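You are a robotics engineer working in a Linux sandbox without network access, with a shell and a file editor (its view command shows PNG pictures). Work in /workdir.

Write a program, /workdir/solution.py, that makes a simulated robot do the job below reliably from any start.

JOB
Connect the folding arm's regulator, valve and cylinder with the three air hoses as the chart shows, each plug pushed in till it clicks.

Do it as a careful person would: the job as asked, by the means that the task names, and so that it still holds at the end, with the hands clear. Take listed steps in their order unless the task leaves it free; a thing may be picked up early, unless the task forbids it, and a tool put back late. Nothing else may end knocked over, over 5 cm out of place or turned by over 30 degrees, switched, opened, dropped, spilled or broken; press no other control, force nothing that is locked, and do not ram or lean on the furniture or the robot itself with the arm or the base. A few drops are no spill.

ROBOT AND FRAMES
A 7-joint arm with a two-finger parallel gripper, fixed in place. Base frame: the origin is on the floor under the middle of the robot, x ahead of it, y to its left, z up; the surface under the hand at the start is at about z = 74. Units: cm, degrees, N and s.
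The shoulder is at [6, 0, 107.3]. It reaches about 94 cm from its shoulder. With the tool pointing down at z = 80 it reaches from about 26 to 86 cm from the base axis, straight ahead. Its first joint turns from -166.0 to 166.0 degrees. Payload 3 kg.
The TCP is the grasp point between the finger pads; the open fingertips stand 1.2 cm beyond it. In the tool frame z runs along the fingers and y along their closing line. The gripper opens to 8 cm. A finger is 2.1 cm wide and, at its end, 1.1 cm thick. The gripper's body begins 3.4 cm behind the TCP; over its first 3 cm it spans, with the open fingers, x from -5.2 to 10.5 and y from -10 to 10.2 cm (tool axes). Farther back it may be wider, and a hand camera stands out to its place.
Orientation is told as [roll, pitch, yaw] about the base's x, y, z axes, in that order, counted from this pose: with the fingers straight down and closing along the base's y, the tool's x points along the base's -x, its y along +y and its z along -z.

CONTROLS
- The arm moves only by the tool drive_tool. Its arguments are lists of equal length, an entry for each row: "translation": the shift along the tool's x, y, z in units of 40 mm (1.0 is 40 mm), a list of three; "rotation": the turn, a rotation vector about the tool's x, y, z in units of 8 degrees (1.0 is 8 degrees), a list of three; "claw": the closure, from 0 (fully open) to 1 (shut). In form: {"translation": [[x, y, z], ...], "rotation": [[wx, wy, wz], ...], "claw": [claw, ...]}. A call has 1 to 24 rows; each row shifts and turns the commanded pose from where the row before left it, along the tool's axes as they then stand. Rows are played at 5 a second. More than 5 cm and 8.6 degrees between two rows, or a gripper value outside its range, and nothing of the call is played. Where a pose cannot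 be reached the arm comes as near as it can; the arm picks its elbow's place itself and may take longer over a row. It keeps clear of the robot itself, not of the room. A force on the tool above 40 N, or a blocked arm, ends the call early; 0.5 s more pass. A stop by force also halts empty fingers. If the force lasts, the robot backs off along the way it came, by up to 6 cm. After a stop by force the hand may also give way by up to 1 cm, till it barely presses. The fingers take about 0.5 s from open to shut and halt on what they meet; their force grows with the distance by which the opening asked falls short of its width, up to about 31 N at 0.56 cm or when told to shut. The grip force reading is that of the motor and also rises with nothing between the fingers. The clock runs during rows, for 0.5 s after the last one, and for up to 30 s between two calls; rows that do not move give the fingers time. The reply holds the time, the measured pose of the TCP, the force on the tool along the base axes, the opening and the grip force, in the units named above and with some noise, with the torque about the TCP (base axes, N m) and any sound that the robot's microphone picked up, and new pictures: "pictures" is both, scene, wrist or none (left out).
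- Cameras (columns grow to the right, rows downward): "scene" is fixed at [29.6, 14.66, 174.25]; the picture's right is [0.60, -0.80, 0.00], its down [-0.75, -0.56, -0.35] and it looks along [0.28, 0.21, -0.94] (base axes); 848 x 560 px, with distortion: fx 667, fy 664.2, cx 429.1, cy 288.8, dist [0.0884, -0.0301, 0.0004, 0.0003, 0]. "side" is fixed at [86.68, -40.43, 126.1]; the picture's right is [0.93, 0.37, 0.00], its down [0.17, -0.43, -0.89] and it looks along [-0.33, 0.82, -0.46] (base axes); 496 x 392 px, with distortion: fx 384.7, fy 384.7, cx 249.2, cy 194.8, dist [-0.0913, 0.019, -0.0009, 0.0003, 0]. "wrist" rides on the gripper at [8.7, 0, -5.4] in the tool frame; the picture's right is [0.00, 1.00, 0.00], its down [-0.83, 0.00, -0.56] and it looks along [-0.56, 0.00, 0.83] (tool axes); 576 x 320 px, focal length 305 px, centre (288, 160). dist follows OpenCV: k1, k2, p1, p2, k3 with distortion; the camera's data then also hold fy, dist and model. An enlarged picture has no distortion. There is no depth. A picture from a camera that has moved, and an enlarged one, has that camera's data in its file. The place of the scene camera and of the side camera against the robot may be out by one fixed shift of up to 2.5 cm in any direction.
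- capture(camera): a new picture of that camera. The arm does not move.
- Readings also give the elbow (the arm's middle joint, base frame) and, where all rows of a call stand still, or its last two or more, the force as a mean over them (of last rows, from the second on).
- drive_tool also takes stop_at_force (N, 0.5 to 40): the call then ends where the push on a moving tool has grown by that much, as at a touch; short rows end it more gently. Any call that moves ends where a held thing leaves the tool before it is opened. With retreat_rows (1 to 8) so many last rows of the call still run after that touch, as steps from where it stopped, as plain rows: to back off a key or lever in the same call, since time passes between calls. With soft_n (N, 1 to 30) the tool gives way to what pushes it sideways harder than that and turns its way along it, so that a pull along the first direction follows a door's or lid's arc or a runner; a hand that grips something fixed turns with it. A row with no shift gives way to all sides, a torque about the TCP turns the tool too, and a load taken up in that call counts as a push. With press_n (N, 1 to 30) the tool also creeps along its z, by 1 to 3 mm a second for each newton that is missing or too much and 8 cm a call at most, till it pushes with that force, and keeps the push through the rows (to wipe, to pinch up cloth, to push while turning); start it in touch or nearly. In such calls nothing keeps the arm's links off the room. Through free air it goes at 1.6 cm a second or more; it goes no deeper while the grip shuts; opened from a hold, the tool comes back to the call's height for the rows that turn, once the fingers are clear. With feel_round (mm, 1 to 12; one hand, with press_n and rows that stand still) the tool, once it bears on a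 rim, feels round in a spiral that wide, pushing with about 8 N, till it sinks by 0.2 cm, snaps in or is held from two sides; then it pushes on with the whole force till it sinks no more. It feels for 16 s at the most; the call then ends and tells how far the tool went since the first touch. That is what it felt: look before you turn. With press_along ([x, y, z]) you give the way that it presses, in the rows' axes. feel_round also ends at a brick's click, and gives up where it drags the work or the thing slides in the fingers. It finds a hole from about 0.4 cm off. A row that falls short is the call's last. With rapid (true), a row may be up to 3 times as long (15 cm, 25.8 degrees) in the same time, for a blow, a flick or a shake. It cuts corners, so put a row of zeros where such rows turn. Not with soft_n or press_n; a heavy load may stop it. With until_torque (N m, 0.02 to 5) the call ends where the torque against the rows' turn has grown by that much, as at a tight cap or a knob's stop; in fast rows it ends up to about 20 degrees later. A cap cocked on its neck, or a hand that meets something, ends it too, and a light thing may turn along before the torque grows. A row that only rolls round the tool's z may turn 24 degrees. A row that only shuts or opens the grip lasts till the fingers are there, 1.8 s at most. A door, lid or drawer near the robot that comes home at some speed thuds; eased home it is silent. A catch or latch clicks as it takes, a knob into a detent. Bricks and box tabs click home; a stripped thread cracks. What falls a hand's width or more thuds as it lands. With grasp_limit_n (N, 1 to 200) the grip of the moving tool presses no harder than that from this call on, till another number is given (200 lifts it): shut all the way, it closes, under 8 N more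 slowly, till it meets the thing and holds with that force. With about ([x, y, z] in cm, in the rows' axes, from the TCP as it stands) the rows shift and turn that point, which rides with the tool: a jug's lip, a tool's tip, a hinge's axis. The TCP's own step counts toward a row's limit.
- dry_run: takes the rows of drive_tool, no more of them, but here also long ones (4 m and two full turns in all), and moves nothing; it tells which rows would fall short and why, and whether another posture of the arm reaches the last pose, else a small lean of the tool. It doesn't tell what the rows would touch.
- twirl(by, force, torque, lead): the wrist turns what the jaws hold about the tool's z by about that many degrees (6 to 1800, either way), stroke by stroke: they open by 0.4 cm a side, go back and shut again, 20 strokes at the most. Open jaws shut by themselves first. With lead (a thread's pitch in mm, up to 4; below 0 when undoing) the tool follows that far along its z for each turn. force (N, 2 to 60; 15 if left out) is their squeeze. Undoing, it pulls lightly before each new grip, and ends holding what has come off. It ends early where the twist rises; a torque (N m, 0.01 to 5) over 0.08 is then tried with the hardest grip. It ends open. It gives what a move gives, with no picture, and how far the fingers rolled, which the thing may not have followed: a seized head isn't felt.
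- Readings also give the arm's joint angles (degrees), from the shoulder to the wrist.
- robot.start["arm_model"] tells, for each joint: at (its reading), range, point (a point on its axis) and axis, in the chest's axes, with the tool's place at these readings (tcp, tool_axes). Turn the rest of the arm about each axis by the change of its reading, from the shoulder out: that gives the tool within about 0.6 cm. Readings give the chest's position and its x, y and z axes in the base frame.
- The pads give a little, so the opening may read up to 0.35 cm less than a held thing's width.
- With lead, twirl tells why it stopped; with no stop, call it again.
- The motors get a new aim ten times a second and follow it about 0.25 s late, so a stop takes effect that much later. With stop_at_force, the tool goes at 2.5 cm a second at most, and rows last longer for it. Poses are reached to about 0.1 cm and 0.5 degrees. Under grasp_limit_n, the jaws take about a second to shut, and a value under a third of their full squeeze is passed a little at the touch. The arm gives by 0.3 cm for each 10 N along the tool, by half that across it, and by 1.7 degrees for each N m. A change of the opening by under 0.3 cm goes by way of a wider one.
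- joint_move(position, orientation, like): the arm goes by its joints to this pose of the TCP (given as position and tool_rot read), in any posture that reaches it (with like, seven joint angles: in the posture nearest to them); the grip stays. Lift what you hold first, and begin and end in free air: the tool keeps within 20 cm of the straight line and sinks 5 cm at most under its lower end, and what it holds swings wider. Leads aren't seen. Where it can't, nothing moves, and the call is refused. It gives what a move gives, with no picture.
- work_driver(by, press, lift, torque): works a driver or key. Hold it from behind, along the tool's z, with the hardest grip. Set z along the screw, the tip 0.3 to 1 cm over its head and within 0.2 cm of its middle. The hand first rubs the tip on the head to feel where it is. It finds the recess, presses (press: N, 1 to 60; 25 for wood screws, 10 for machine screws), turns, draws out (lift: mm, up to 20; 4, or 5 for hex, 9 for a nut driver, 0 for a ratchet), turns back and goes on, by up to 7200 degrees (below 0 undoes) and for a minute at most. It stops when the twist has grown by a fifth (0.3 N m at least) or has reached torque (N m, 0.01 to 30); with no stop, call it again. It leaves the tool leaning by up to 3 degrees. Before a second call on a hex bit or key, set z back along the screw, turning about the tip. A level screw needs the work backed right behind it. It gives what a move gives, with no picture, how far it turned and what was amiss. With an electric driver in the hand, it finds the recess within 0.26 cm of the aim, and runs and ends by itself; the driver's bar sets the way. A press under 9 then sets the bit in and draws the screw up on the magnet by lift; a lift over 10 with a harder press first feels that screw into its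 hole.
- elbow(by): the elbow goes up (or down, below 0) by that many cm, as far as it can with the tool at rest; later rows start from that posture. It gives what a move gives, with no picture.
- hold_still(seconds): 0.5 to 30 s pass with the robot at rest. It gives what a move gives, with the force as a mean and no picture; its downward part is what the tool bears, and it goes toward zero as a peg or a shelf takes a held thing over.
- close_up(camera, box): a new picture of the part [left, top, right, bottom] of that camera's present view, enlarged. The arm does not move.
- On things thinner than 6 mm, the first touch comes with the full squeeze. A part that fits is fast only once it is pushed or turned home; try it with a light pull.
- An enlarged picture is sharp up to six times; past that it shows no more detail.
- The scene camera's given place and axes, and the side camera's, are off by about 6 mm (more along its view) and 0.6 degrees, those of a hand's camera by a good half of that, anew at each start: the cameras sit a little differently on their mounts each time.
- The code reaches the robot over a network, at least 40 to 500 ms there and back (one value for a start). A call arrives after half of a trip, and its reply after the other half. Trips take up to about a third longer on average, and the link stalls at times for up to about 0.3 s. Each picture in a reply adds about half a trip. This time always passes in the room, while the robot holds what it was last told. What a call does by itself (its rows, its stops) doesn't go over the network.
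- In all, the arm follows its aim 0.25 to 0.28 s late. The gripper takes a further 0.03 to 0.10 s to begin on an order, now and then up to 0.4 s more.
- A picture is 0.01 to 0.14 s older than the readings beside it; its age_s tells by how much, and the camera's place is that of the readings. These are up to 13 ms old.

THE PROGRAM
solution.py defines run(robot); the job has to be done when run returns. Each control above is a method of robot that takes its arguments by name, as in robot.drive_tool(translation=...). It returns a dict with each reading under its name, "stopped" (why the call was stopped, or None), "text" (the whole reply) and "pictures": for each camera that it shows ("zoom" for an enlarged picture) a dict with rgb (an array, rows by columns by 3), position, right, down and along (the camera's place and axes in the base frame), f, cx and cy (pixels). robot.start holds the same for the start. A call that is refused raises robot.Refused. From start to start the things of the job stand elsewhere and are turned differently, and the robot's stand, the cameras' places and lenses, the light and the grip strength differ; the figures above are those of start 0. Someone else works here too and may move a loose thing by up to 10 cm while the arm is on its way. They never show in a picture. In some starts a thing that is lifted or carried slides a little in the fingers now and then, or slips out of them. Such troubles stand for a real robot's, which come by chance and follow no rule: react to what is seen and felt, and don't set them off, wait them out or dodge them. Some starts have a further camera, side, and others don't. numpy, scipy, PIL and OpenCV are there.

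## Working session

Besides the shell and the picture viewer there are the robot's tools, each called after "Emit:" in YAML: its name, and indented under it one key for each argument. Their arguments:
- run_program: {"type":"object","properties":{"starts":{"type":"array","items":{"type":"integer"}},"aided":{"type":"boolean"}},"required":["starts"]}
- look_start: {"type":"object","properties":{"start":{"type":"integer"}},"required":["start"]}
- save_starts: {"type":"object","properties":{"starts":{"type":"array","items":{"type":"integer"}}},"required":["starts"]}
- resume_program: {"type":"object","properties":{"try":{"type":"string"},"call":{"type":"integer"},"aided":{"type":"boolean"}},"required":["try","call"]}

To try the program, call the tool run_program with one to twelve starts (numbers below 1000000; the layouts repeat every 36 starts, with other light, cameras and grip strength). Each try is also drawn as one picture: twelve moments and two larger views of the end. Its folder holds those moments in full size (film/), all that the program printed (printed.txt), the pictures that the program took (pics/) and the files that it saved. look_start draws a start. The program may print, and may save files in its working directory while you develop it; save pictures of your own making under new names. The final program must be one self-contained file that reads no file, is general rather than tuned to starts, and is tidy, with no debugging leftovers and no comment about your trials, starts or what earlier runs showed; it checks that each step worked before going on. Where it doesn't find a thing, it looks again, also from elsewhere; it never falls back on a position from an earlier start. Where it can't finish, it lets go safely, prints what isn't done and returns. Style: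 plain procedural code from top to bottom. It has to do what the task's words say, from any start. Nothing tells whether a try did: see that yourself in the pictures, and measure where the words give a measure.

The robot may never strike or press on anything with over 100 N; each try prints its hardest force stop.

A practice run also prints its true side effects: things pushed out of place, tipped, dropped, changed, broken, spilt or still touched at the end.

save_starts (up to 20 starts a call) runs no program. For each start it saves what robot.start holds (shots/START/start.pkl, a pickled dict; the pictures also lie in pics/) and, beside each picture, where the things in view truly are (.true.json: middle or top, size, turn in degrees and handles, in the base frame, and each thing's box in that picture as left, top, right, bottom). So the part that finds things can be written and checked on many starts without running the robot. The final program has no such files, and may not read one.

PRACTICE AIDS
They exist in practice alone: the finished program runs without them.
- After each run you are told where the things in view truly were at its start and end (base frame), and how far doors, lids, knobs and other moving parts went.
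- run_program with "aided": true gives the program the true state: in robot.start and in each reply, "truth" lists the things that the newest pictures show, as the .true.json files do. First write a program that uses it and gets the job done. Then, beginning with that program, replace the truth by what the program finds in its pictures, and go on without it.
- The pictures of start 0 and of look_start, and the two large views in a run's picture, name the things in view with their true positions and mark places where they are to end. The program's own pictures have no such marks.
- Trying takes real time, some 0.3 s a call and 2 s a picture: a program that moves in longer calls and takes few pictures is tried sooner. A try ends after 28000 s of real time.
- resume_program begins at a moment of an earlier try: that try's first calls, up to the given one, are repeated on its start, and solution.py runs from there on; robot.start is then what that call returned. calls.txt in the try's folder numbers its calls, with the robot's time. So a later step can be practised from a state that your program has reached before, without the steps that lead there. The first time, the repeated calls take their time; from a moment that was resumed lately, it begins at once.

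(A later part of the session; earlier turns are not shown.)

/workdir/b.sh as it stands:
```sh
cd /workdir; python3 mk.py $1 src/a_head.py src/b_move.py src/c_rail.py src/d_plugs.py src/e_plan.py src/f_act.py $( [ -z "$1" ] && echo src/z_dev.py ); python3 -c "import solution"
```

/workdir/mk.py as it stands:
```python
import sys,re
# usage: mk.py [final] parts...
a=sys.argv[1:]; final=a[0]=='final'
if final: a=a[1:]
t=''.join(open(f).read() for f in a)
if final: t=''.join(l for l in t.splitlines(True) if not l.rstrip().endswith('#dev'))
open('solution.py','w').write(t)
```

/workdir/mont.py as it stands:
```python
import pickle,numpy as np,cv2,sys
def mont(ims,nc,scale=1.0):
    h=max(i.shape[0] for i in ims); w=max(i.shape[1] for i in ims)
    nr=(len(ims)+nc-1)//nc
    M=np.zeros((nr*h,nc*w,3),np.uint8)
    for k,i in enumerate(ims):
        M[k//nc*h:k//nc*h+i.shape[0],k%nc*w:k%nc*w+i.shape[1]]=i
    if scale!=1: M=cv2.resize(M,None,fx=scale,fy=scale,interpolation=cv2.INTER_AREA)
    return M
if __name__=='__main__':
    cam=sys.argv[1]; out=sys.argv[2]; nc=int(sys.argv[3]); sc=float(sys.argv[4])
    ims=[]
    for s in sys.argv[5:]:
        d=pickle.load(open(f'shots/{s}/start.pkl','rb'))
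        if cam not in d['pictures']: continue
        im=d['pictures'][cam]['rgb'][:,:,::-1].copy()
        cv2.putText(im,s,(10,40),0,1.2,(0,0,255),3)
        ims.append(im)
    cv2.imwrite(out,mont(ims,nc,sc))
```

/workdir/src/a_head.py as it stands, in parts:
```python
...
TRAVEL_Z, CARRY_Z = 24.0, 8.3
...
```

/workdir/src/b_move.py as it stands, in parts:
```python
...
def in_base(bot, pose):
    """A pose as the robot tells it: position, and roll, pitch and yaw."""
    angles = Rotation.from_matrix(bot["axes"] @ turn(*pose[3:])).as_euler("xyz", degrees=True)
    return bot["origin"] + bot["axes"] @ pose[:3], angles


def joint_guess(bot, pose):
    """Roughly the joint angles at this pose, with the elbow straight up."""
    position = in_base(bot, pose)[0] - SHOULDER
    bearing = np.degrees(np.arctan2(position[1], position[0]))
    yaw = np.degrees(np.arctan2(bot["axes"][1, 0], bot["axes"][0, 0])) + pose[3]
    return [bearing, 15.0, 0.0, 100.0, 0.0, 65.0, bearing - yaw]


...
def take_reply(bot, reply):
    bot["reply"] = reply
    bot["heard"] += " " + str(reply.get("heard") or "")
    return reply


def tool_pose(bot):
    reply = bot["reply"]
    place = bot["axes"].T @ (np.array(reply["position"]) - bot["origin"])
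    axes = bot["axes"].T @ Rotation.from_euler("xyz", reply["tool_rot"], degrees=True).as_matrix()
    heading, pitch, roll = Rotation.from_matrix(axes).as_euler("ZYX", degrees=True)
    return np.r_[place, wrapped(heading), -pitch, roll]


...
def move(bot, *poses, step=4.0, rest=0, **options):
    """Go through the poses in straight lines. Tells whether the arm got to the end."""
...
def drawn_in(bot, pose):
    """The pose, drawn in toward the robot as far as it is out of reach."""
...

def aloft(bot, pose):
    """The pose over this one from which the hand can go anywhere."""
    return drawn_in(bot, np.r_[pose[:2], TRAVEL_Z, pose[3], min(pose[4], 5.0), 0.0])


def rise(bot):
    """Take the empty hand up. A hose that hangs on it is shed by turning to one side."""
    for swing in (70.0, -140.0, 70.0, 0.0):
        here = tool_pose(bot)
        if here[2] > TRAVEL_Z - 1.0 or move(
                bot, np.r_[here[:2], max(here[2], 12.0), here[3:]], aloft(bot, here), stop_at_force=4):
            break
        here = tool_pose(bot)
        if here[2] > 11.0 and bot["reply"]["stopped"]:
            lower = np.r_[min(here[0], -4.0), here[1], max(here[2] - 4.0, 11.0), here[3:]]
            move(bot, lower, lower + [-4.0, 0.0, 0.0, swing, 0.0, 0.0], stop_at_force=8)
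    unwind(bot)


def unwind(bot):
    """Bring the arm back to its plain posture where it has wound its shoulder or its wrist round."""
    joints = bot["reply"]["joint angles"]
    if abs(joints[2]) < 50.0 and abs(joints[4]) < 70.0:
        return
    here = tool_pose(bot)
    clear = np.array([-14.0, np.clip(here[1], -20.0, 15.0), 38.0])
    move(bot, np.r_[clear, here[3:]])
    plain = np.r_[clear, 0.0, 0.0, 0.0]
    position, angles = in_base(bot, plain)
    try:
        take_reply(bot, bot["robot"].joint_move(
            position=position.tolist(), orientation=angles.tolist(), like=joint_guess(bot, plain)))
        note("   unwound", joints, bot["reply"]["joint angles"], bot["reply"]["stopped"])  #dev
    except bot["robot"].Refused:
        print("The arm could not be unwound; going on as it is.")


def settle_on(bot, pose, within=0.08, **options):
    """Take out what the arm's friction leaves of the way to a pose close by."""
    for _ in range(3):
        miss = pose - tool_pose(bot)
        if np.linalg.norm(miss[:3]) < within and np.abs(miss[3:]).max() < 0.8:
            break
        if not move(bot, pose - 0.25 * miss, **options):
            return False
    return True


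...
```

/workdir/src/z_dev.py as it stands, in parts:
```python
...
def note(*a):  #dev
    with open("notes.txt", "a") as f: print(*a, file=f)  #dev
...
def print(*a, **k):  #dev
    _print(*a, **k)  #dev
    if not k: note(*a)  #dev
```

```bash
cd /workdir; python3 - <<'E'
import re
p='src/b_move.py'; s=open(p).read()
old=s[s.index('def aloft(bot, pose):'):s.index('def settle_on')]
new='''def aloft(bot, pose):
    """The pose over this one from which the hand can go anywhere."""
    return drawn_in(bot, np.r_[pose[:2], TRAVEL_Z, pose[3], min(pose[4], 5.0), 0.0])


def wrist_over(bot):
    """Whether the wrist has turned over. The hand can then only go up if it tilts forward."""
    joints = bot["reply"]["joint angles"]
    return abs(joints[4]) > 90.0 and joints[5] < 0.0


def rise(bot):
    """Take the empty hand up. A hose that hangs on it is shed by turning to one side."""
    for swing in (70.0, -140.0, 70.0, 0.0):
        here = tool_pose(bot)
        top = np.r_[here[:2], TRAVEL_Z, here[3], 50.0, 0.0] if wrist_over(bot) else aloft(bot, here)
        if here[2] > TRAVEL_Z - 1.0 or move(bot, np.r_[here[:2], max(here[2], 12.0), here[3:]], top, stop_at_force=4):
            break
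        here = tool_pose(bot)
        if here[2] > 11.0 and bot["reply"]["stopped"]:
            lower = np.r_[min(here[0], -4.0), here[1], max(here[2] - 4.0, 11.0), here[3:]]
            move(bot, lower, lower + [-4.0, 0.0, 0.0, swing, 0.0, 0.0], stop_at_force=8)
    unwind(bot)


def unwind(bot):
    """Bring the arm back to its plain posture where it has wound its shoulder or its wrist round."""
    joints = bot["reply"]["joint angles"]
    if abs(joints[2]) < 50.0 and abs(joints[4]) < 70.0:
        return
    here = tool_pose(bot)
    clear = np.array([-14.0, np.clip(here[1], -20.0, 15.0), 38.0])
    move(bot, np.r_[clear, here[3], 70.0 if wrist_over(bot) else here[4], 0.0])
    plain = np.r_[clear, 0.0, 0.0, 0.0]
    position, angles = in_base(bot, plain)
    try:
        take_reply(bot, bot["robot"].joint_move(
            position=position.tolist(), orientation=angles.tolist(), like=joint_guess(bot, plain)))
        note("   unwound", joints, bot["reply"]["joint angles"], bot["reply"]["stopped"])  #dev
    except bot["robot"].Refused:
        print("The arm could not be unwound; going on as it is.")


'''
s=s.replace(old,new); open(p,'w').write(s)
E
sh b.sh
```

```text
(no output)
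```

Emit:
run_program:
  starts: [3,9,10,11,12,13,14]
  aided: true

```text
start 3: the program ran to its end; ended at 1234 s after 431 calls; force stops 0; side effects: none; picture: runs/014_start3/film.png
truly, at the start (base frame, cm): blue air hose middle [32.7, 29.0, 74.6]; blue hose plug middle [29.9, 43.3, 74.7], turned -34.0 degrees; blue hose plug middle [47.5, 35.3, 74.7], turned -30.0 degrees; red air hose middle [57.3, 8.6, 74.4]; red hose plug middle [66.2, 21.4, 74.7], turned -75.0 degrees; red hose plug middle [71.5, 2.1, 74.7], turned -75.0 degrees; yellow air hose middle [37.1, 23.7, 74.4]; yellow hose plug middle [43.4, 38.1, 74.7], turned -63.0 degrees; yellow hose plug middle [51.8, 20.8, 74.7], turned -60.0 degrees
truly, at the end (base frame, cm): blue air hose middle [36.6, 39.5, 76.7]; blue hose plug middle [40.9, 52.3, 79.2], turned -45.0 degrees; blue hose plug middle [49.4, 43.8, 79.2], turned -45.0 degrees; red air hose middle [50.7, 25.5, 77.0]; red hose plug middle [55.7, 37.4, 79.2], turned -46.0 degrees; red hose plug middle [63.9, 29.3, 79.2], turned -45.0 degrees; yellow air hose middle [55.3, 23.3, 76.9]; yellow hose plug middle [52.6, 40.5, 79.1], turned -45.0 degrees; yellow hose plug middle [73.1, 20.1, 79.2], turned -47.0 degrees; hose chart middle [79.0, 48.5, 87.3], turned -41.0 degrees
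3.6  -0.2] goal [-14.   15.   38.   -0.5  70.    0. ]
DOWN: clicked
   drag [-7.6 -7.2  1.9 -8.3  5.   0. ] [-12.8   5.3   1.9  -8.3   5.    0. ] 1.6
   stop: 17: the force on the tool changed b [-9.8 -1.8  3.  -8.5  5.1 -0.1] goal [-12.8   5.3   3.1  -8.3   5.    0. ]
P: its plug is drawn into the open
   drag [-10.3  -5.3   2.3 -18.1   5.    0. ] [-13.7   7.2   2.3 -18.1   5.    0. ] 1.6
   stop: 15: the force on the tool changed b [-11.3  -0.9   3.5 -18.5   5.4   0. ] goal [-13.7   7.2   3.5 -18.1   5.    0. ]
P: its plug is drawn into the open
   drag [ -9.8  -5.6   2.3 -20.9   5.    0. ] [-12.6   6.9   2.3 -20.9   5.    0. ] 1.6
P: the fingers did not get hold of its hose
   drag [-10.9  -5.1   2.5 -13.9  25.    0. ] [-17.8   4.9   2.5 -13.9  25.    0. ] 1.6
   stop: 14: the force on the tool changed b [-13.   -1.7   3.8 -13.9  25.2  -0.1] goal [-17.8   4.9   3.7 -13.9  25.    0. ]
   stop: 4: the force on the tool changed by [-12.9  -1.8   3.  -14.3  25.8   0.2] goal [-13.   -1.7   2.5 -13.9  25.2  -0.1]
P: its plug is drawn into the open
   drag [-10.9  -5.1   2.5 -23.9  25.    0. ] [-16.5   4.9   2.5 -23.9  25.    0. ] 1.6
   stop: 15: the force on the tool changed b [-13.1  -1.    3.9 -23.6  25.   -0.3] goal [-16.5   4.9   3.7 -23.9  25.    0. ]
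   stop: 4: the force on the tool changed by [-13.   -1.1   2.8 -24.2  25.5   0.2] goal [-13.1  -1.    2.5 -23.6  25.   -0.3]
P: its plug is drawn into the open
   feel [-0.71  0.02 -0.37 -0.35  1.4   0.1 ]  it sank and bears agai
   feel [-0.68 -0.03 -0.38  0.75  1.7   0.2 ]  it sank and bears agai
P: it did not click
   stop: 2: the force on the tool changed by [-2.9  4.5  5.6  0.1 21.5 -0.2] goal [-3.1  4.5  6.   0.  21.7  0. ]
   feel [-0.71  0.05 -0.19 -0.35 -1.19  0.  ]  
   stop: 2: the force on the tool changed by [-2.8  4.5  5.8  0.2 21.  -0.1] goal [-3.1  4.5  6.   0.  21.7  0. ]
   feel [-0.72  0.16 -0.24 -1.15  0.81 -2.3 ]  
P: it did not click
   drag [ -8.6  -6.2   1.7 -21.5   5.    0. ] [-13.    3.8   1.7 -21.5   5.    0. ] 2.4
   stop: 14: the force on the tool changed b [-10.3  -2.4   2.5 -22.    4.9  -0.4] goal [-13.    3.8   2.9 -21.5   5.    0. ]
   stop: 3: the force on the tool changed by [-10.1  -2.4   2.2 -21.8   5.   -0.2] goal [-10.3  -2.4   1.7 -22.    4.9  -0.4]
P: its plug is drawn into the open
   drag [-18.7  -1.    1.5 -23.9   5.    0. ] [-24.9   6.5   1.5 -23.9   5.    0. ] 1.6
P: its plug is drawn into the open
P: clicked
All six plugs have clicked and sit in their ports.

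start 9: the program ran to its end; ended at 650 s after 220 calls; force stops 0; side effects: none; picture: runs/014_start9/film.png
truly, at the start (base frame, cm): blue air hose middle [23.4, 52.1, 74.4]; blue hose plug middle [30.3, 66.1, 74.7], turned -66.0 degrees; blue hose plug middle [38.5, 47.8, 74.7], turned -66.0 degrees; red air hose middle [56.1, 1.9, 74.0]; red hose plug middle [60.2, 16.9, 74.8], turned -55.0 degrees; red hose plug middle [71.6, 0.5, 74.8], turned -55.0 degrees; yellow air hose middle [50.3, 20.3, 74.4]; yellow hose plug middle [41.8, 33.4, 74.7], turned -7.0 degrees; yellow hose plug middle [61.7, 31.0, 74.7], turned -7.0 degrees
truly, at the end (base frame, cm): blue air hose middle [40.2, 43.0, 76.7]; blue hose plug middle [44.5, 55.8, 79.2], turned -45.0 degrees; blue hose plug middle [53.0, 47.3, 79.2], turned -45.0 degrees; red air hose middle [54.7, 28.5, 76.9]; red hose plug middle [59.3, 40.9, 79.2], turned -45.0 degrees; red hose plug middle [67.5, 32.8, 79.2], turned -45.0 degrees; yellow air hose middle [59.1, 26.5, 77.1]; yellow hose plug middle [56.2, 44.1, 79.2], turned -45.0 degrees; yellow hose plug middle [76.6, 23.6, 79.2], turned -45.0 degrees; hose chart middle [91.0, 43.5, 87.3], turned -52.0 degrees
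P: clicked
B: clicked
   stop: 2: the force on the tool changed by [-2.6 -4.5  6.  -0.2 22.   0. ] goal [-2.7 -4.5  6.1  0.  22.1  0. ]
   feel [ 0.15 -0.    0.42  0.54 -0.3  -1.6 ] snap it sank and bears agai
A: clicked
UP: clicked
OUT: clicked
   stop: 16: the held thing left the tool; t [ -8.3 -18.    9.1  -7.4  20.   -0.1] goal [ -3.7 -16.    6.2   0.   20.2   0. ]
DOWN: the plug slipped out of the fingers
DOWN: clicked
All six plugs have clicked and sit in their ports.

start 10: the program ran to its end; ended at 485 s after 193 calls; force stops 0; side effects: none; picture: runs/014_start10/film.png
truly, at the start (base frame, cm): blue air hose middle [33.5, 48.7, 74.4]; blue hose plug middle [43.9, 60.3, 74.7], turned -81.0 degrees; blue hose plug middle [46.8, 40.6, 74.7], turned -81.0 degrees; red air hose middle [76.1, -3.4, 74.4]; red hose plug middle [74.4, 12.1, 74.7], turned -34.0 degrees; red hose plug middle [91.1, 1.0, 74.7], turned -34.0 degrees; yellow air hose middle [53.7, 15.8, 74.4]; yellow hose plug middle [47.3, 30.0, 74.7], turned -16.0 degrees; yellow hose plug middle [66.5, 24.6, 74.7], turned -16.0 degrees
truly, at the end (base frame, cm): blue air hose middle [47.3, 35.8, 76.7]; blue hose plug middle [51.5, 48.7, 79.2], turned -45.0 degrees; blue hose plug middle [60.0, 40.2, 79.2], turned -45.0 degrees; red air hose middle [61.9, 21.3, 76.8]; red hose plug middle [66.4, 33.9, 79.2], turned -45.0 degrees; red hose plug middle [74.5, 25.7, 79.2], turned -45.0 degrees; yellow air hose middle [66.1, 19.5, 76.8]; yellow hose plug middle [63.2, 37.0, 79.2], turned -45.0 degrees; yellow hose plug middle [83.7, 16.5, 79.1], turned -46.0 degrees; hose chart middle [96.8, 39.5, 87.3], turned -34.0 degrees
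B: clicked
P: clicked
A: clicked
UP: clicked
OUT: clicked
DOWN: clicked
All six plugs have clicked and sit in their ports.

start 11: the program ran to its end; ended at 468 s after 193 calls; force stops 0; side effects: none; picture: runs/014_start11/film.png
truly, at the start (base frame, cm): blue air hose middle [23.5, 52.5, 74.4]; blue hose plug middle [33.0, 64.9, 74.7], turned -77.0 degrees; blue hose plug middle [37.4, 45.4, 74.7], turned -77.0 degrees; red air hose middle [64.8, 7.4, 74.4]; red hose plug middle [67.5, 22.7, 74.7], turned -50.0 degrees; red hose plug middle [80.4, 7.4, 74.7], turned -50.0 degrees; yellow air hose middle [44.6, 37.5, 74.4]; yellow hose plug middle [49.9, 52.2, 74.7], turned -60.0 degrees; yellow hose plug middle [60.0, 34.9, 74.7], turned -60.0 degrees
truly, at the end (base frame, cm): blue air hose middle [43.7, 46.5, 76.7]; blue hose plug middle [48.0, 59.3, 79.2], turned -45.0 degrees; blue hose plug middle [56.5, 50.8, 79.2], turned -45.0 degrees; red air hose middle [58.3, 31.9, 76.8]; red hose plug middle [62.9, 44.5, 79.2], turned -45.0 degrees; red hose plug middle [71.0, 36.3, 79.2], turned -45.0 degrees; yellow air hose middle [62.6, 30.1, 77.0]; yellow hose plug middle [59.7, 47.6, 79.2], turned -45.0 degrees; yellow hose plug middle [80.2, 27.2, 79.2], turned -45.0 degrees; hose chart middle [94.8, 51.6, 87.3], turned -43.0 degrees
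B: clicked
P: clicked
A: clicked
UP: clicked
OUT: clicked
DOWN: clicked
All six plugs have clicked and sit in their ports.

start 12: the program ran to its end; ended at 460 s after 193 calls; force stops 0; side effects: none; picture: runs/014_start12/film.png
truly, at the start (base frame, cm): blue air hose middle [55.9, 4.7, 74.3]; blue hose plug middle [60.1, 19.8, 74.7], turned -55.0 degrees; blue hose plug middle [71.5, 3.3, 74.7], turned -55.0 degrees; red air hose middle [54.9, -38.6, 74.3]; red hose plug middle [66.0, -28.1, 74.7], turned -88.0 degrees; red hose plug middle [67.7, -47.5, 74.7], turned -85.0 degrees; yellow air hose middle [62.7, -15.5, 74.4]; yellow hose plug middle [76.0, -8.0, 74.7], turned -100.0 degrees; yellow hose plug middle [73.4, -25.4, 74.7], turned -90.0 degrees
truly, at the end (base frame, cm): blue air hose middle [68.8, 1.9, 76.7]; blue hose plug middle [80.9, 8.0, 79.2], turned -90.0 degrees; blue hose plug middle [80.9, -4.0, 79.2], turned -90.0 degrees; red air hose middle [68.8, -18.7, 76.8]; red hose plug middle [80.9, -13.0, 79.2], turned -90.0 degrees; red hose plug middle [80.9, -24.5, 79.2], turned -90.0 degrees; yellow air hose middle [70.6, -23.0, 76.9]; yellow hose plug middle [80.9, -8.5, 79.2], turned -90.0 degrees; yellow hose plug middle [80.9, -37.5, 79.2], turned -90.0 degrees; hose chart middle [105.6, -30.2, 87.3], turned -95.0 degrees
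B: clicked
P: clicked
A: clicked
UP: clicked
OUT: clicked
DOWN: clicked
All six plugs have clicked and sit in their ports.

start 13: the program ran to its end; ended at 1281 s after 478 calls; force stops 0; side effects: none; picture: runs/014_start13/film.png
truly, at the start (base frame, cm): blue air hose middle [28.9, 62.3, 74.4]; blue hose plug middle [39.8, 73.5, 74.7], turned -84.0 degrees; blue hose plug middle [41.9, 53.6, 74.7], turned -84.0 degrees; red air hose middle [67.4, 12.9, 74.4]; red hose plug middle [76.0, 25.5, 74.7], turned -76.0 degrees; red hose plug middle [81.8, 6.9, 74.7], turned -73.0 degrees; yellow air hose middle [56.9, 28.6, 74.4]; yellow hose plug middle [53.3, 40.9, 74.7], turned -31.0 degrees; yellow hose plug middle [66.9, 39.4, 74.7], turned -4.0 degrees
truly, at the end (base frame, cm): blue air hose middle [43.8, 46.5, 76.7]; blue hose plug middle [48.0, 59.3, 79.2], turned -45.0 degrees; blue hose plug middle [56.5, 50.8, 79.2], turned -45.0 degrees; red air hose middle [58.4, 31.3, 76.7]; red hose plug middle [62.8, 44.3, 79.1], turned -45.0 degrees; red hose plug middle [70.9, 36.3, 79.2], turned -46.0 degrees; yellow air hose middle [62.5, 30.3, 77.0]; yellow hose plug middle [59.7, 47.6, 79.2], turned -45.0 degrees; yellow hose plug middle [80.2, 27.1, 79.2], turned -46.0 degrees; hose chart middle [83.1, 55.5, 87.3], turned -46.0 degrees
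 -23.1   2.7   1.8  25.    0. ] 1.6
UP: its plug is drawn into the open
   drag [-16.9 -16.1   2.3 -36.    5.    0. ] [-19.8  -8.6   2.3 -36.    5.    0. ] 1.6
   stop: 11: the force on the tool changed b [-17.6 -13.5   3.8 -35.8   5.4  -0.2] goal [-19.8  -8.6   3.5 -36.    5.    0. ]
   stop: 4: the force on the tool changed by [-17.3 -13.5   2.6 -36.1   5.7   0.1] goal [-17.6 -13.5   2.3 -35.8   5.4  -0.2]
UP: its plug is drawn into the open
   tip covered
   stop: 7: the force on the tool changed by [-13.4 -16.4   2.4   0.9  -2.6   0. ] goal [-13.7 -16.4   2.3   0.9  -2.7   0.1]
   stop: 5: the force on the tool changed by [-13.1 -16.4   8.3   0.8  -2.7   0. ] goal [ -4.  -29.    5.8   0.   19.6   0. ]
UP: its way was blocked
   tip covered
   stop: 12: the force on the tool changed b [ -8.8 -25.5   8.7  -0.5  14.8  -0.1] goal [ -4.2 -29.    5.8   0.   20.2   0. ]
UP: its way was blocked
   stop: 1: the force on the tool changed by [ -9.8 -25.   10.6  -0.2  14.3  -0. ] goal [ -9.9 -25.3  24.   -0.4   5.    0. ]
   stop: 2: the force on the tool changed by [ -9.8 -24.6  12.1   0.2  13.7  -0.1] goal [ -9.8 -25.   24.   -0.2   5.    0. ]
   stop: 11: the force on the tool changed b [-11.1 -24.1  10.8 -51.5  13.3   0.2] goal [ -13.8  -24.6   11.  -139.8   13.7   -0.1]
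   stop: 2: the force on the tool changed by [-11.1 -23.7  11.4 -51.1  12.9  -0. ] goal [-11.1 -24.1  24.  -51.5   5.    0. ]
   stop: 12: the force on the tool changed b [-14.5 -23.5  11.   17.   13.5  -0.5] goal [-15.1 -23.7  11.   18.9  12.9  -0. ]
   stop: 2: the force on the tool changed by [-14.4 -23.3  13.5  16.7  12.6  -0.2] goal [-14.5 -23.5  24.   17.    5.    0. ]
   stop: 2: the force on the tool changed by [-15.9 -23.2  11.   16.9  12.6  -0.1] goal [-18.4 -23.3  11.   16.7  12.6  -0.2]
DOWN: it did not click
   drag [-15.5 -20.1   3.5 -28.6   5.    0. ] [-13.6 -10.1   3.5 -28.6   5.    0. ] 1.6
UP: its plug is drawn into the open
   drag [-15.3 -18.4   3.5 -11.    5.    0. ] [-18.  -23.4   3.5 -11.    5.    0. ] 1.6
   stop: 15: the force on the tool changed b [-17.3 -22.5   4.8 -10.6   5.    0.3] goal [-18.  -23.4   4.7 -11.    5.    0. ]
UP: its plug is drawn into the open
   drag [-18.3 -17.4   2.7 -31.7   5.    0. ] [-13.5 -22.4   2.7 -31.7   5.    0. ] 1.6
UP: its plug is drawn into the open
   drag [-16.  -18.7   3.6 -15.  -15.    0. ] [-14.   -8.7   3.6 -15.  -15.    0. ] 1.6
UP: its plug is drawn into the open
UP: clicked
All six plugs have clicked and sit in their ports.

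start 14: the program ran to its end; ended at 686 s after 244 calls; force stops 0; side effects: none; picture: runs/014_start14/film.png
truly, at the start (base frame, cm): blue air hose middle [25.2, 29.1, 74.2]; blue hose plug middle [34.6, 41.5, 74.7], turned -77.0 degrees; blue hose plug middle [39.2, 22.1, 74.7], turned -76.0 degrees; red air hose middle [71.0, -7.4, 74.4]; red hose plug middle [64.0, 6.5, 74.7], turned -13.0 degrees; red hose plug middle [83.5, 2.0, 74.7], turned -13.0 degrees; yellow air hose middle [46.4, 18.1, 74.4]; yellow hose plug middle [55.2, 32.3, 74.7], turned -77.0 degrees; yellow hose plug middle [59.7, 12.8, 74.7], turned -77.0 degrees
truly, at the end (base frame, cm): blue air hose middle [43.7, 32.4, 76.7]; blue hose plug middle [48.0, 45.2, 79.2], turned -45.0 degrees; blue hose plug middle [56.5, 36.7, 79.2], turned -45.0 degrees; red air hose middle [58.3, 17.7, 76.8]; red hose plug middle [62.8, 30.3, 79.2], turned -45.0 degrees; red hose plug middle [71.0, 22.2, 79.1], turned -45.0 degrees; yellow air hose middle [63.3, 15.2, 77.4]; yellow hose plug middle [59.7, 33.5, 79.2], turned -45.0 degrees; yellow hose plug middle [80.1, 13.0, 79.2], turned -46.0 degrees; hose chart middle [95.8, 35.8, 87.3], turned -45.0 degrees
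B: clicked
   stop:  [-13.8   5.4   9.2 -11.4  22.3  -0.1] goal [-3.8  4.5  6.1  0.  21.9  0. ]
   stop: 19: the force on the tool changed b [-13.8   5.4   1.7 -11.4  22.3  -0.1] goal [-13.8   5.4   1.7 -11.4  22.3  -0.1]
P: its way was blocked
   stop:  [-15.3   5.8  14.3 -11.4  19.3  -0.3] goal [-15.3   5.7  24.  -11.3   5.    0. ]
   stop:  [-15.3   5.8  19.4 -11.2  33.5  -0.5] goal [-15.3   5.8  24.  -11.4  50.    0. ]
   stop:  [-15.3   5.8  19.8 -11.1  34.4  -0.7] goal [-15.3   5.8  24.  -11.2  50.    0. ]
   stop:  [-15.2   5.9  20.1 -11.   35.   -0.9] goal [-15.3   5.8  24.  -11.1  50.    0. ]
   stop:  [-15.1   5.9  21.2 -11.3  36.6  -1.2] goal [-14.    5.9  38.  -11.   70.    0. ]
A: clicked
P: clicked
UP: clicked
OUT: clicked
   drag [-17.2 -26.6   1.5 -35.2   5.    0. ] [-18.8 -22.3   1.5  -0.3   5.    0. ] 1.6
DOWN: its plug is drawn into the open
DOWN: clicked
All six plugs have clicked and sit in their ports.
```

```bash
cd /workdir; grep -v -E "^\s+(mv|port|cand|down|gap|push)" runs/014_start3/notes.txt | cut -c1-170 | head -60; echo; grep -n -B14 -A14 -m1 "stop:  \[" runs/014_start14/notes.txt | cut -c1-160
```

```text
rough rail 0.47 [55.9 39.8  0. ] 45.0
plate 0.49 [-1.25  2.95  0.  ] 0.5
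ports [ 0.497 -0.101  0.004 -0.549 -0.009 -0.152  0.229 -0.455 -0.102  0.265] 32 0.133
ports [ 0.497 -0.101  0.005 -0.547 -0.015 -0.148  0.232 -0.447 -0.09   0.264] 34 0.124
ports [ 0.497 -0.101  0.005 -0.547 -0.015 -0.147  0.232 -0.446 -0.09   0.264] 34 0.123
   unwound [148.5, 14.7, -97.4, 136.3, 21.0, 42.2, -9.3] [52.2, -11.7, -0.8, 124.4, -0.2, 67.5, 6.8] None
^ survey 1 t 67.9 [33.9, 14.0, 9.6, 99.9, -2.4, 66.4, -90.6]
round 1 B(-10,5,-17|0.6,22,3.2,0) P(-9,-0,15|0.6,22,3.2,0) A(-5,-23,-29|0.6,22,3.2,0) UP(-16,-13,-14|0.6,20,3.2,0) OUT(-15,18,12|0.6,30,3.2,0) DOWN(-15,-40,-30|0.6,20,3.2
   hover [ -9.6    4.87   0.69 -16.79   0.  ] [0.07 0.06 0.09 0.13 0.06] [ -9.51   4.84   0.69 -17.95   0.  ]
   stop: 14: the force on the tool changed b [-2.   0.   6.  -0.1 21.7 -0. ] goal [-1.2  0.   6.   0.  22.1  0. ]
B: clicked
^ survey 2 t 140.0 [3.5, 18.1, 44.0, 100.1, -13.2, 67.1, -83.8]
round 2 A(-5,-23,-30|0.6,22,3.2,0) OUT(-15,18,21|0.6,30,3.2,0) P(-7,-0,25|-0.8,22,3.2,0) DOWN(-15,-40,-29|0.6,20,3.2,0) UP(-16,-16,-22|-0.9,20,3.2,0)
   hover [ -5.15 -23.06   0.69 -29.55  -0.21] [0.05 0.05 0.06 0.06 0.07] [ -5.15 -23.05   0.69 -29.95   0.  ]
   stop: 8: the force on the tool changed by [ -5.5 -22.9   1.8 -29.7  21.9   0.3] goal [ -5.6 -22.8   1.7 -29.6  22.    0. ]
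   stop: 14: the force on the tool changed b [-1.7 -4.5  6.3  0.2 21.4 -0.2] goal [-1.  -4.5  6.2  0.  21.9  0. ]
A: clicked
^ survey 3 t 224.0 [4.2, 17.8, 43.2, 100.2, -13.3, 67.0, -83.8]
round 3 UP(-16,-16,-21|0.6,20,3.2,0) OUT(-15,18,20|0.6,30,3.2,0) DOWN(-15,-35,-55|0.6,20,3.2,0) P(-7,-0,25|-0.9,22,3.2,0)
   hover [-16.04 -16.07   0.67 -20.99   0.  ] [0.1  0.11 0.07 0.06 0.07] [-15.99 -16.09   0.69 -20.95   0.  ]
   stop: 14: the force on the tool changed b [ -1.7 -29.    6.2   0.1  19.8   0. ] goal [ -1.  -29.    6.1   0.   20.    0. ]
UP: clicked
^ survey 4 t 302.0 [-2.1, 20.8, 51.5, 99.0, -17.7, 68.7, -80.8]
round 4 OUT(-16,18,43|0.6,30,3.2,0) DOWN(-15,-33,-51|0.6,20,3.2,0) P(-5,-2,38|-9.0,22,3.2,0)
   unwound [-2.1, 20.8, 51.5, 99.0, -17.7, 68.7, -80.8] [37.9, -12.5, 3.9, 125.3, 1.0, 66.9, -3.7] None
   hover [-15.59  17.77   0.69  42.44  -0.07] [0.09 0.1  0.05 0.12 0.1 ] [-15.56  17.79   0.69  42.05   0.  ]
   stop: 14: the force on the tool changed b [-1.8 16.5  6.2 -0.3 29.5 -0.2] goal [-1.  16.5  6.1  0.  29.9  0. ]
OUT: clicked
   stop:  [-10.8  15.6  33.3  -0.3  63.6  -0.2] goal [-14.   15.   38.   -0.5  70.    0. ]
   unwound [118.0, 26.2, -55.6, 117.9, 147.1, -1.0, -117.7] [56.0, -10.3, 1.4, 123.0, 0.1, 67.4, 12.6] None
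^ survey 5 t 386.4 [36.0, 13.8, 7.2, 100.6, -1.7, 65.6, -91.3]
round 5 DOWN(-15,-33,-51|0.6,20,3.2,0) P(-4,-6,0|-9.0,22,3.2,0)
   hover [-14.61 -33.44   0.74 -51.45  -2.02] [0.07 0.04 0.04 0.05 0.06] [-14.57 -33.47   0.69 -50.95   0.  ]
   stop: 14: the force on the tool changed b [ -1.9 -16.    6.1  -0.1  20.    0. ] goal [ -1.1 -16.    6.    0.   19.9   0. ]
DOWN: clicked
^ survey 6 t 466.1 [21.1, 15.3, 23.8, 99.9, -6.2, 66.1, -88.3]
round 6 P(-4,-8,-7|-9.0,22,3.2,0)
   drag [-7.6 -7.2  1.9 -8.3  5.   0. ] [-12.8   5.3   1.9  -8.3   5.    0. ] 1.6
   stop: 17: the force on the tool changed b [-9.8 -1.8  3.  -8.5  5.1 -0.1] goal [-12.8   5.3   3.1  -8.3   5.    0. ]
P: its plug is drawn into the open
^ survey 7 t 534.5 [22.5, 15.3, 22.4, 99.7, -6.1, 66.5, -88.2]
round 7 P(-6,-7,-20|-0.5,22,3.4,22)
   drag [-10.3  -5.3   2.3 -18.1   5.    0. ] [-13.7   7.2   2.3 -18.1   5.    0. ] 1.6
   stop: 15: the force on the tool changed b [-11.3  -0.9   3.5 -18.5   5.4   0. ] goal [-13.7   7.2   3.5 -18.1   5.    0. ]
P: its plug is drawn into the open
^ survey 8 t 601.0 [22.4, 15.2, 22.7, 99.5, -6.5, 66.6, -88.0]
round 8 P(-6,-7,-21|-0.3,22,3.4,22)
   drag [ -9.8  -5.6   2.3 -20.9   5.    0. ] [-12.6   6.9   2.3 -20.9   5.    0. ] 1.6
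P: the fingers did not get hold of its hose
^ survey 9 t 657.5 [26.3, 12.6, 18.5, 92.4, -4.2, 75.9, -89.4]
round 9 P(-6,-6,-15|-0.4,30,2.4,0)
   drag [-10.9  -5.1   2.5 -13.9  25.    0. ] [-17.8   4.9   2.5 -13.9  25.    0. ] 1.6
   stop: 14: the force on the tool changed b [-13.   -1.7   3.8 -13.9  25.2  -0.1] goal [-17.8   4.9   3.7 -13.9  25.    0. ]
   stop: 4: the force on the tool changed by [-12.9  -1.8   3.  -14.3  25.8   0.2] goal [-13.   -1.7   2.5 -13.9  25.2  -0.1]
P: its plug is drawn into the open
^ survey 10 t 721.4 [44.4, 11.8, -1.9, 92.5, 0.7, 75.7, -92.8]
round 10 P(-7,-7,-22|-0.3,30,3.2,0)
   drag [-10.9  -5.1   2.5 -23.9  25.    0. ] [-16.5   4.9   2.5 -23.9  25.    0. ] 1.6
   stop: 15: the force on the tool changed b [-13.1  -1.    3.9 -23.6  25.   -0.3] goal [-16.5   4.9   3.7 -23.9  25.    0. ]
   stop: 4: the force on the tool changed by [-13.   -1.1   2.8 -24.2  25.5   0.2] goal [-13.1  -1.    2.5 -23.6  25.   -0.3]

67-  port A 0.2 [0.56 0.61 0.61 0.59 0.61]
68-  port DOWN 0.1 [0.56 0.6  0.62 0.59]
69-  cand red [-17.5 -22.2   0.8] [-17.49 -22.28   0.75  33.42   2.08] [0.12 0.07 0.06 0.07]
70-  cand red [ -7.  -39.2   0.8] [ -6.86 -39.13   0.9   37.61   8.37] [0.1  0.08 0.06]
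71-^ survey 2 t 141.6 [-0.3, 20.4, 39.2, 96.3, -14.0, 68.5, -92.7]
72-round 2 P(-24,7,-29|0.6,22,3.2,0) A(-17,-22,33|0.6,22,3.2,0) UP(-15,-18,-26|0.6,20,3.2,0) OUT(-13,24,-31|0.6,30,3.2,0) DOWN(-7,-39,38|0.6,20,3.2,0)
73-   mv [-24.3   7.   13.8 -29.4  21.9   0.3] [-29.9, -8.7, 72.9, 169.2, 15.7, -6.4, 12.7] [-0.1, -0.3, 0.7] 3.23 
74-   mv [-24.3   7.    7.6 -29.   22.2   0. ] [-98.0, -18.5, 134.8, 166.4, -11.1, -20.5, 35.8] [-0.3, 0.0, 0.1] 3.23 
75-   hover [-23.78   6.67   0.69 -29.53   0.  ] [0.1  0.11 0.09 0.17 0.09] [-23.71   6.68   0.7  -30.02   0.  ]
76-   mv [-24.3   6.9   3.6 -29.7  21.8   0.3] [-106.7, -28.8, 143.4, 163.0, -15.2, -27.6, 42.4] [0.5, -0.2, 0.1] 3.23 
77-   mv [-24.3   7.    1.7 -29.5  22.2  -0.1] [-107.6, -34.0, 145.4, 161.3, -14.6, -31.0, 44.2] [0.4, 0.7, -0.2] 3.23 
78-   down [-0.    0.05 -0.01  0.01  0.2  -0.1 ]
79-   gap 1.56
80-   mv [-13.8   5.4   9.2 -11.4  22.3  -0.1] [-138.7, -19.4, 163.8, 144.9, -52.5, -9.8, 47.0] [-0.3, -1.2, -0.3] 1.56 
81:   stop:  [-13.8   5.4   9.2 -11.4  22.3  -0.1] goal [-3.8  4.5  6.1  0.  21.9  0. ]
82-   mv [-13.8   5.4   1.7 -11.4  22.3  -0.1] [-121.9, -37.8, 148.4, 140.0, -47.7, -24.3, 51.0] [0.9, 0.1, 1.4] 1.56 
83-   stop: 19: the force on the tool changed b [-13.8   5.4   1.7 -11.4  22.3  -0.1] goal [-13.8   5.4   1.7 -11.4  22.3  -0.1]
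84-   mv [-13.8   5.4   5.7 -11.3  22.3  -0.2] [-126.1, -28.6, 151.1, 142.1, -54.2, -17.8, 52.9] [0.0, -0.1, 0.1] 2.53 
85-   mv [-15.3   5.7   9.4 -11.3  22.3  -0.2] [-131.9, -18.9, 156.0, 146.2, -59.2, -11.7, 53.8] [0.0, -0.9, -0.3] 2.53 
86-P: its way was blocked
87-   mv [-15.3   5.8  14.3 -11.4  19.3  -0.3] [-96.2, -31.7, 116.3, 128.3, -113.7, -32.4, 118.5] [0.2, -0.8, 0.1] 2.53 
88-   stop:  [-15.3   5.8  14.3 -11.4  19.3  -0.3] goal [-15.3   5.7  24.  -11.3   5.    0. ]
89-   mv [-15.3   5.8  19.4 -11.2  33.5  -0.5] [-136.0, -4.4, 159.4, 138.7, -120.8, -7.6, 113.1] [0.2, 0.2, -0.5] 2.53 
90-   stop:  [-15.3   5.8  19.4 -11.2  33.5  -0.5] goal [-15.3   5.8  24.  -11.4  50.    0. ]
91-   mv [-15.3   5.8  19.8 -11.1  34.4  -0.7] [-138.2, -3.7, 162.2, 138.4, -124.8, -6.9, 117.5] [0.9, 0.4, -0.3] 2.53 
92-   stop:  [-15.3   5.8  19.8 -11.1  34.4  -0.7] goal [-15.3   5.8  24.  -11.2  50.    0. ]
93-   mv [-15.2   5.9  20.1 -11.   35.   -0.9] [-139.0, -3.2, 163.5, 138.1, -126.9, -6.6, 119.9] [0.3, 0.2, 0.8] 2.53 
94-   stop:  [-15.2   5.9  20.1 -11.   35.   -0.9] goal [-15.3   5.8  24.  -11.1  50.    0. ]
95-   mv [-15.1   5.9  21.2 -11.3  36.6  -1.2] [-138.2, -1.0, 162.5, 139.6, -123.5, -5.5, 116.3] [1.0, 0.2, 0.4] 2.53 
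```

```bash
cd /workdir; cat vs.py; python3 vs.py 014_start3 23 1 2 6 8
```

```text
import pickle,sys,cv2,numpy as np
from mont import mont
from solution import turn, FIXTURES, PORT_Y
def cloud_img(d,W=576,H=320,k=6.0):
    im=np.full((H,W,3),30,np.uint8)
    P=lambda x,y:(int((42-y)*k),int((10-x)*k))
    for b in FIXTURES[:8]: cv2.rectangle(im,P(b[0,0],b[0,1]),P(b[1,0],b[1,1]),(90,90,90),1)
    pts=np.concatenate([np.c_[c,np.full(len(c),i)] for i,c in enumerate(d['clouds'].values())]); pts=pts[np.argsort(pts[:,2])]
    for x,y,z,w,i in pts:
        col=np.array([(255,120,0),(0,220,220),(0,0,255)][int(i)])*(1 if z<1.2 else .6)+(0 if z<1.2 else 100 if z>2.5 else 0)
        cv2.rectangle(im,P(x,y),P(x-.2,y-.2),col.tolist(),-1)
    for c,pl in d['loose'].items():
        for p in pl:
            t=p[:3]+4*turn(p[3])[:,0]; cv2.line(im,P(*p[:2]),P(*t[:2]),(0,255,0),1)
    return im
if __name__=='__main__':
    run=sys.argv[1]; ks=[int(c) for c in sys.argv[2]]; ims=[]
    for n in sys.argv[3:]:
        d=pickle.load(open(f'runs/{run}/scene{int(n):02d}.pkl','rb'))
        ims+=[d['views'][k]['rgb'][::-1,::-1,::-1].copy() for k in ks]+[cloud_img(d)]
        cv2.putText(ims[-1],n,(5,20),0,.7,(255,0,255),2)
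    cv2.imwrite('v/a.png',mont(ims,len(ks)+1 if len(ks)<3 else (4 if len(ks)>3 else 4),1 if len(ks)<3 else .8))
```

View /workdir/v/a.png

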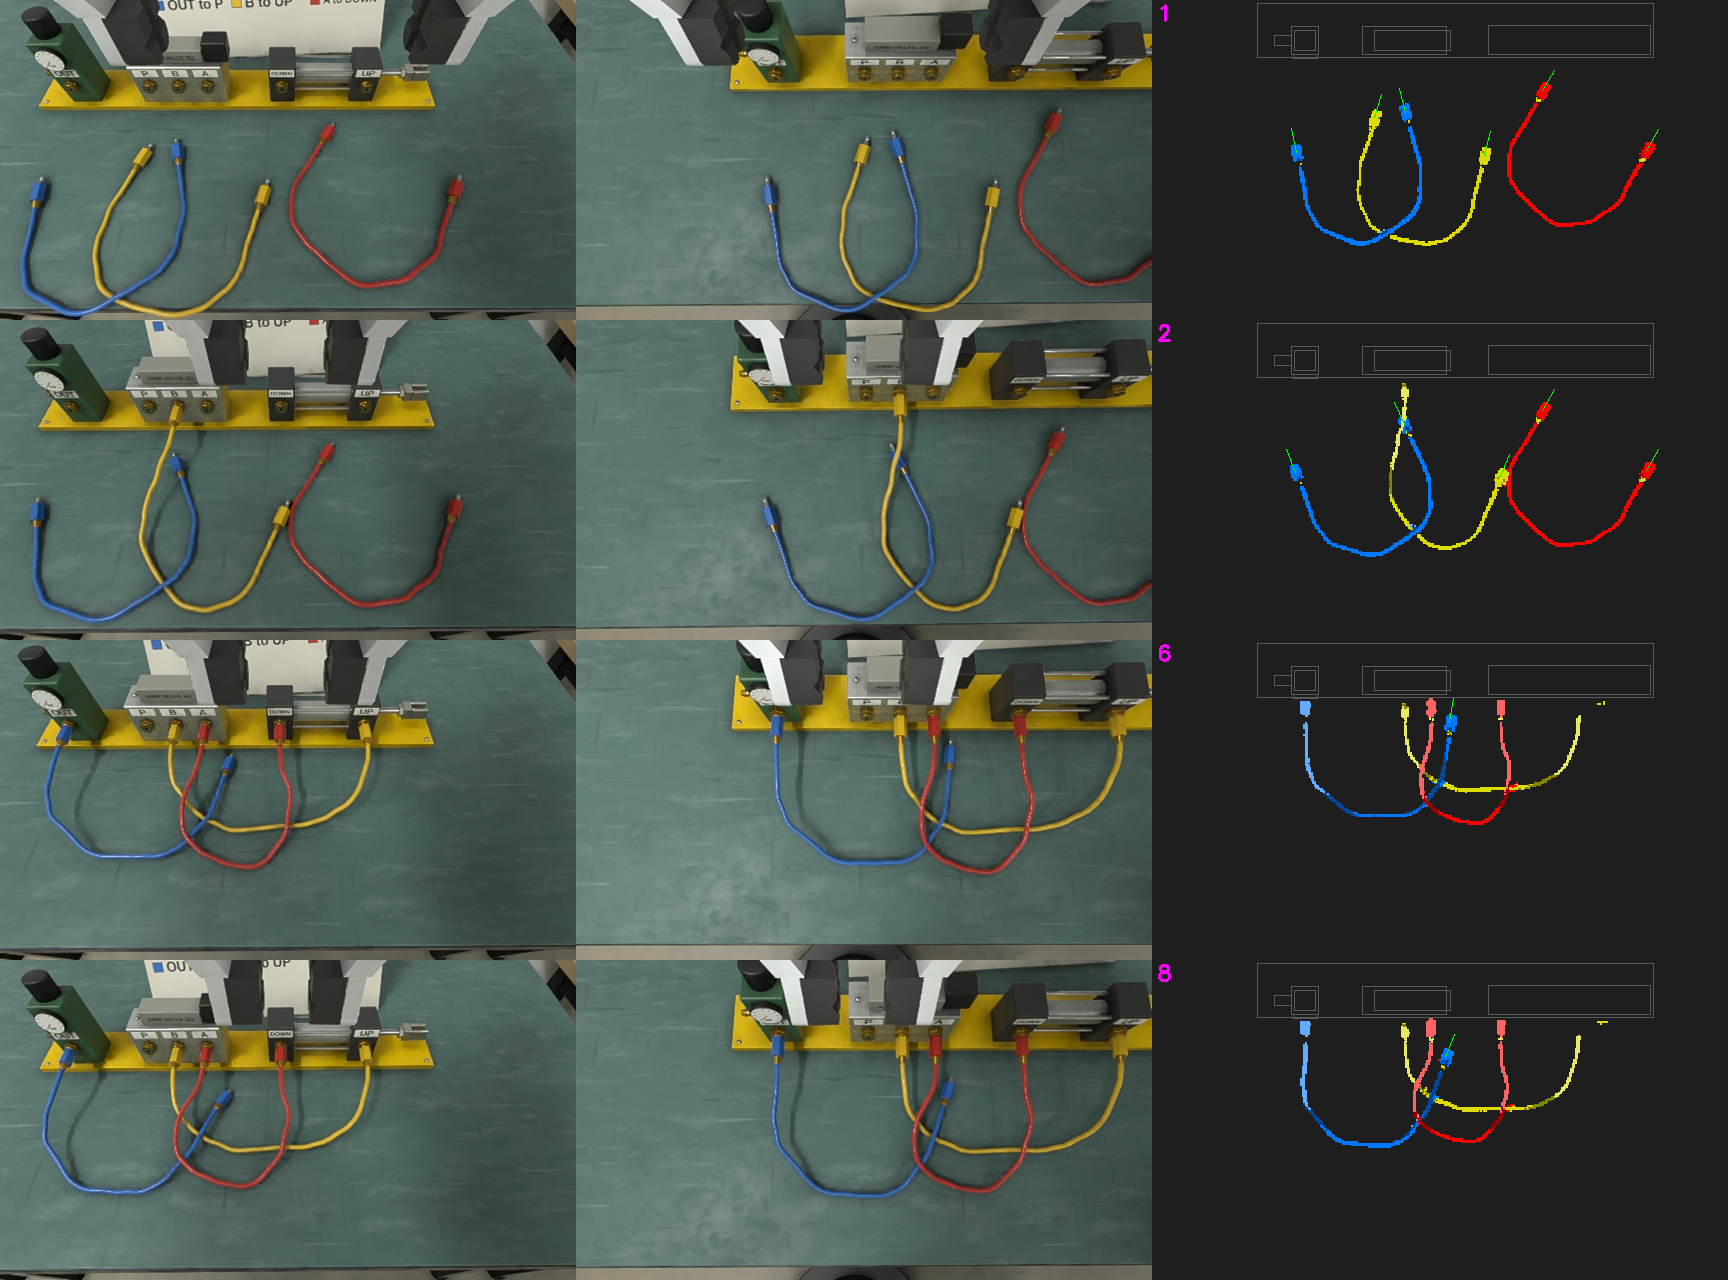

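```bash
cd /workdir; grep -E "^(round|[A-Z]+:|   drag|   tip)" runs/014_start13/notes.txt | cut -c1-170 | head -32;  python3 vs.py 014_start13 2 1 2 3 4 5 6 7 10
```

```text
round 1 P(-10,17,-38|0.6,22,3.2,0) B(-11,-0,14|0.6,22,3.2,0) A(-5,-27,-31|0.6,22,3.2,0) DOWN(-14,-44,-28|0.6,20,3.2,0) OUT(3,32,-36|0.1,30,3.4,22) UP(-2,-11,41|-9.0,20,3.
P: clicked
round 2 B(-11,-0,14|0.6,22,3.2,0) A(-5,-27,-31|0.6,22,3.2,0) OUT(-1,29,14|0.6,30,3.4,-22) DOWN(-15,-44,-28|0.6,20,3.2,0) UP(-2,-11,41|-9.0,20,3.2,0)
B: clicked
round 3 A(-5,-27,-31|0.6,22,3.2,0) OUT(-1,29,13|0.6,30,3.4,-22) DOWN(-14,-44,-28|0.6,20,3.2,0) UP(-2,-11,36|0.6,30,3.4,-22)
A: clicked
round 4 UP(-2,-11,36|0.6,30,3.4,-22) OUT(-1,29,13|0.6,30,3.4,-22) DOWN(-14,-35,-52|0.6,20,3.2,0)
UP: it did not click
round 5 DOWN(-14,-31,-47|0.6,20,3.2,0) OUT(-1,29,13|0.6,30,3.4,-22) UP(-2,-10,63|-9.0,20,3.2,0)
DOWN: clicked
round 6 OUT(-1,29,14|0.6,30,3.4,-22) UP(-2,-10,64|-9.0,20,3.2,0)
OUT: clicked
round 7 UP(-2,-10,64|-9.0,20,3.2,0)
   drag [-16.  -14.1   1.5 -34.7   5.    0. ] [-19.8   0.2   1.5 -94.7   5.    0. ] 1.6
UP: its plug is drawn into the open
round 8 UP(-7,-11,49|-9.0,20,3.2,0)
   drag [ -9.9 -13.5   2.7  50.8  25.    0. ] [-12.8 -23.1   2.7   1.8  25.    0. ] 1.6
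UP: its plug is drawn into the open
round 9 UP(-10,-19,-9|-0.8,12,3.2,0)
   drag [-16.9 -16.1   2.3 -36.    5.    0. ] [-19.8  -8.6   2.3 -36.    5.    0. ] 1.6
UP: its plug is drawn into the open
round 10 UP(-10,-16,-0|0.4,20,3.2,0)
   tip covered
UP: its way was blocked
round 11 UP(-11,-17,-5|0.4,20,3.2,0)
   tip covered
UP: its way was blocked
round 12 UP(-11,-22,-16|-0.8,20,3.2,0)
DOWN: it did not click
round 13 UP(-11,-22,-18|-0.6,20,2.4,0)
   drag [-15.5 -20.1   3.5 -28.6   5.    0. ] [-13.6 -10.1   3.5 -28.6   5.    0. ] 1.6
UP: its plug is drawn into the open
```

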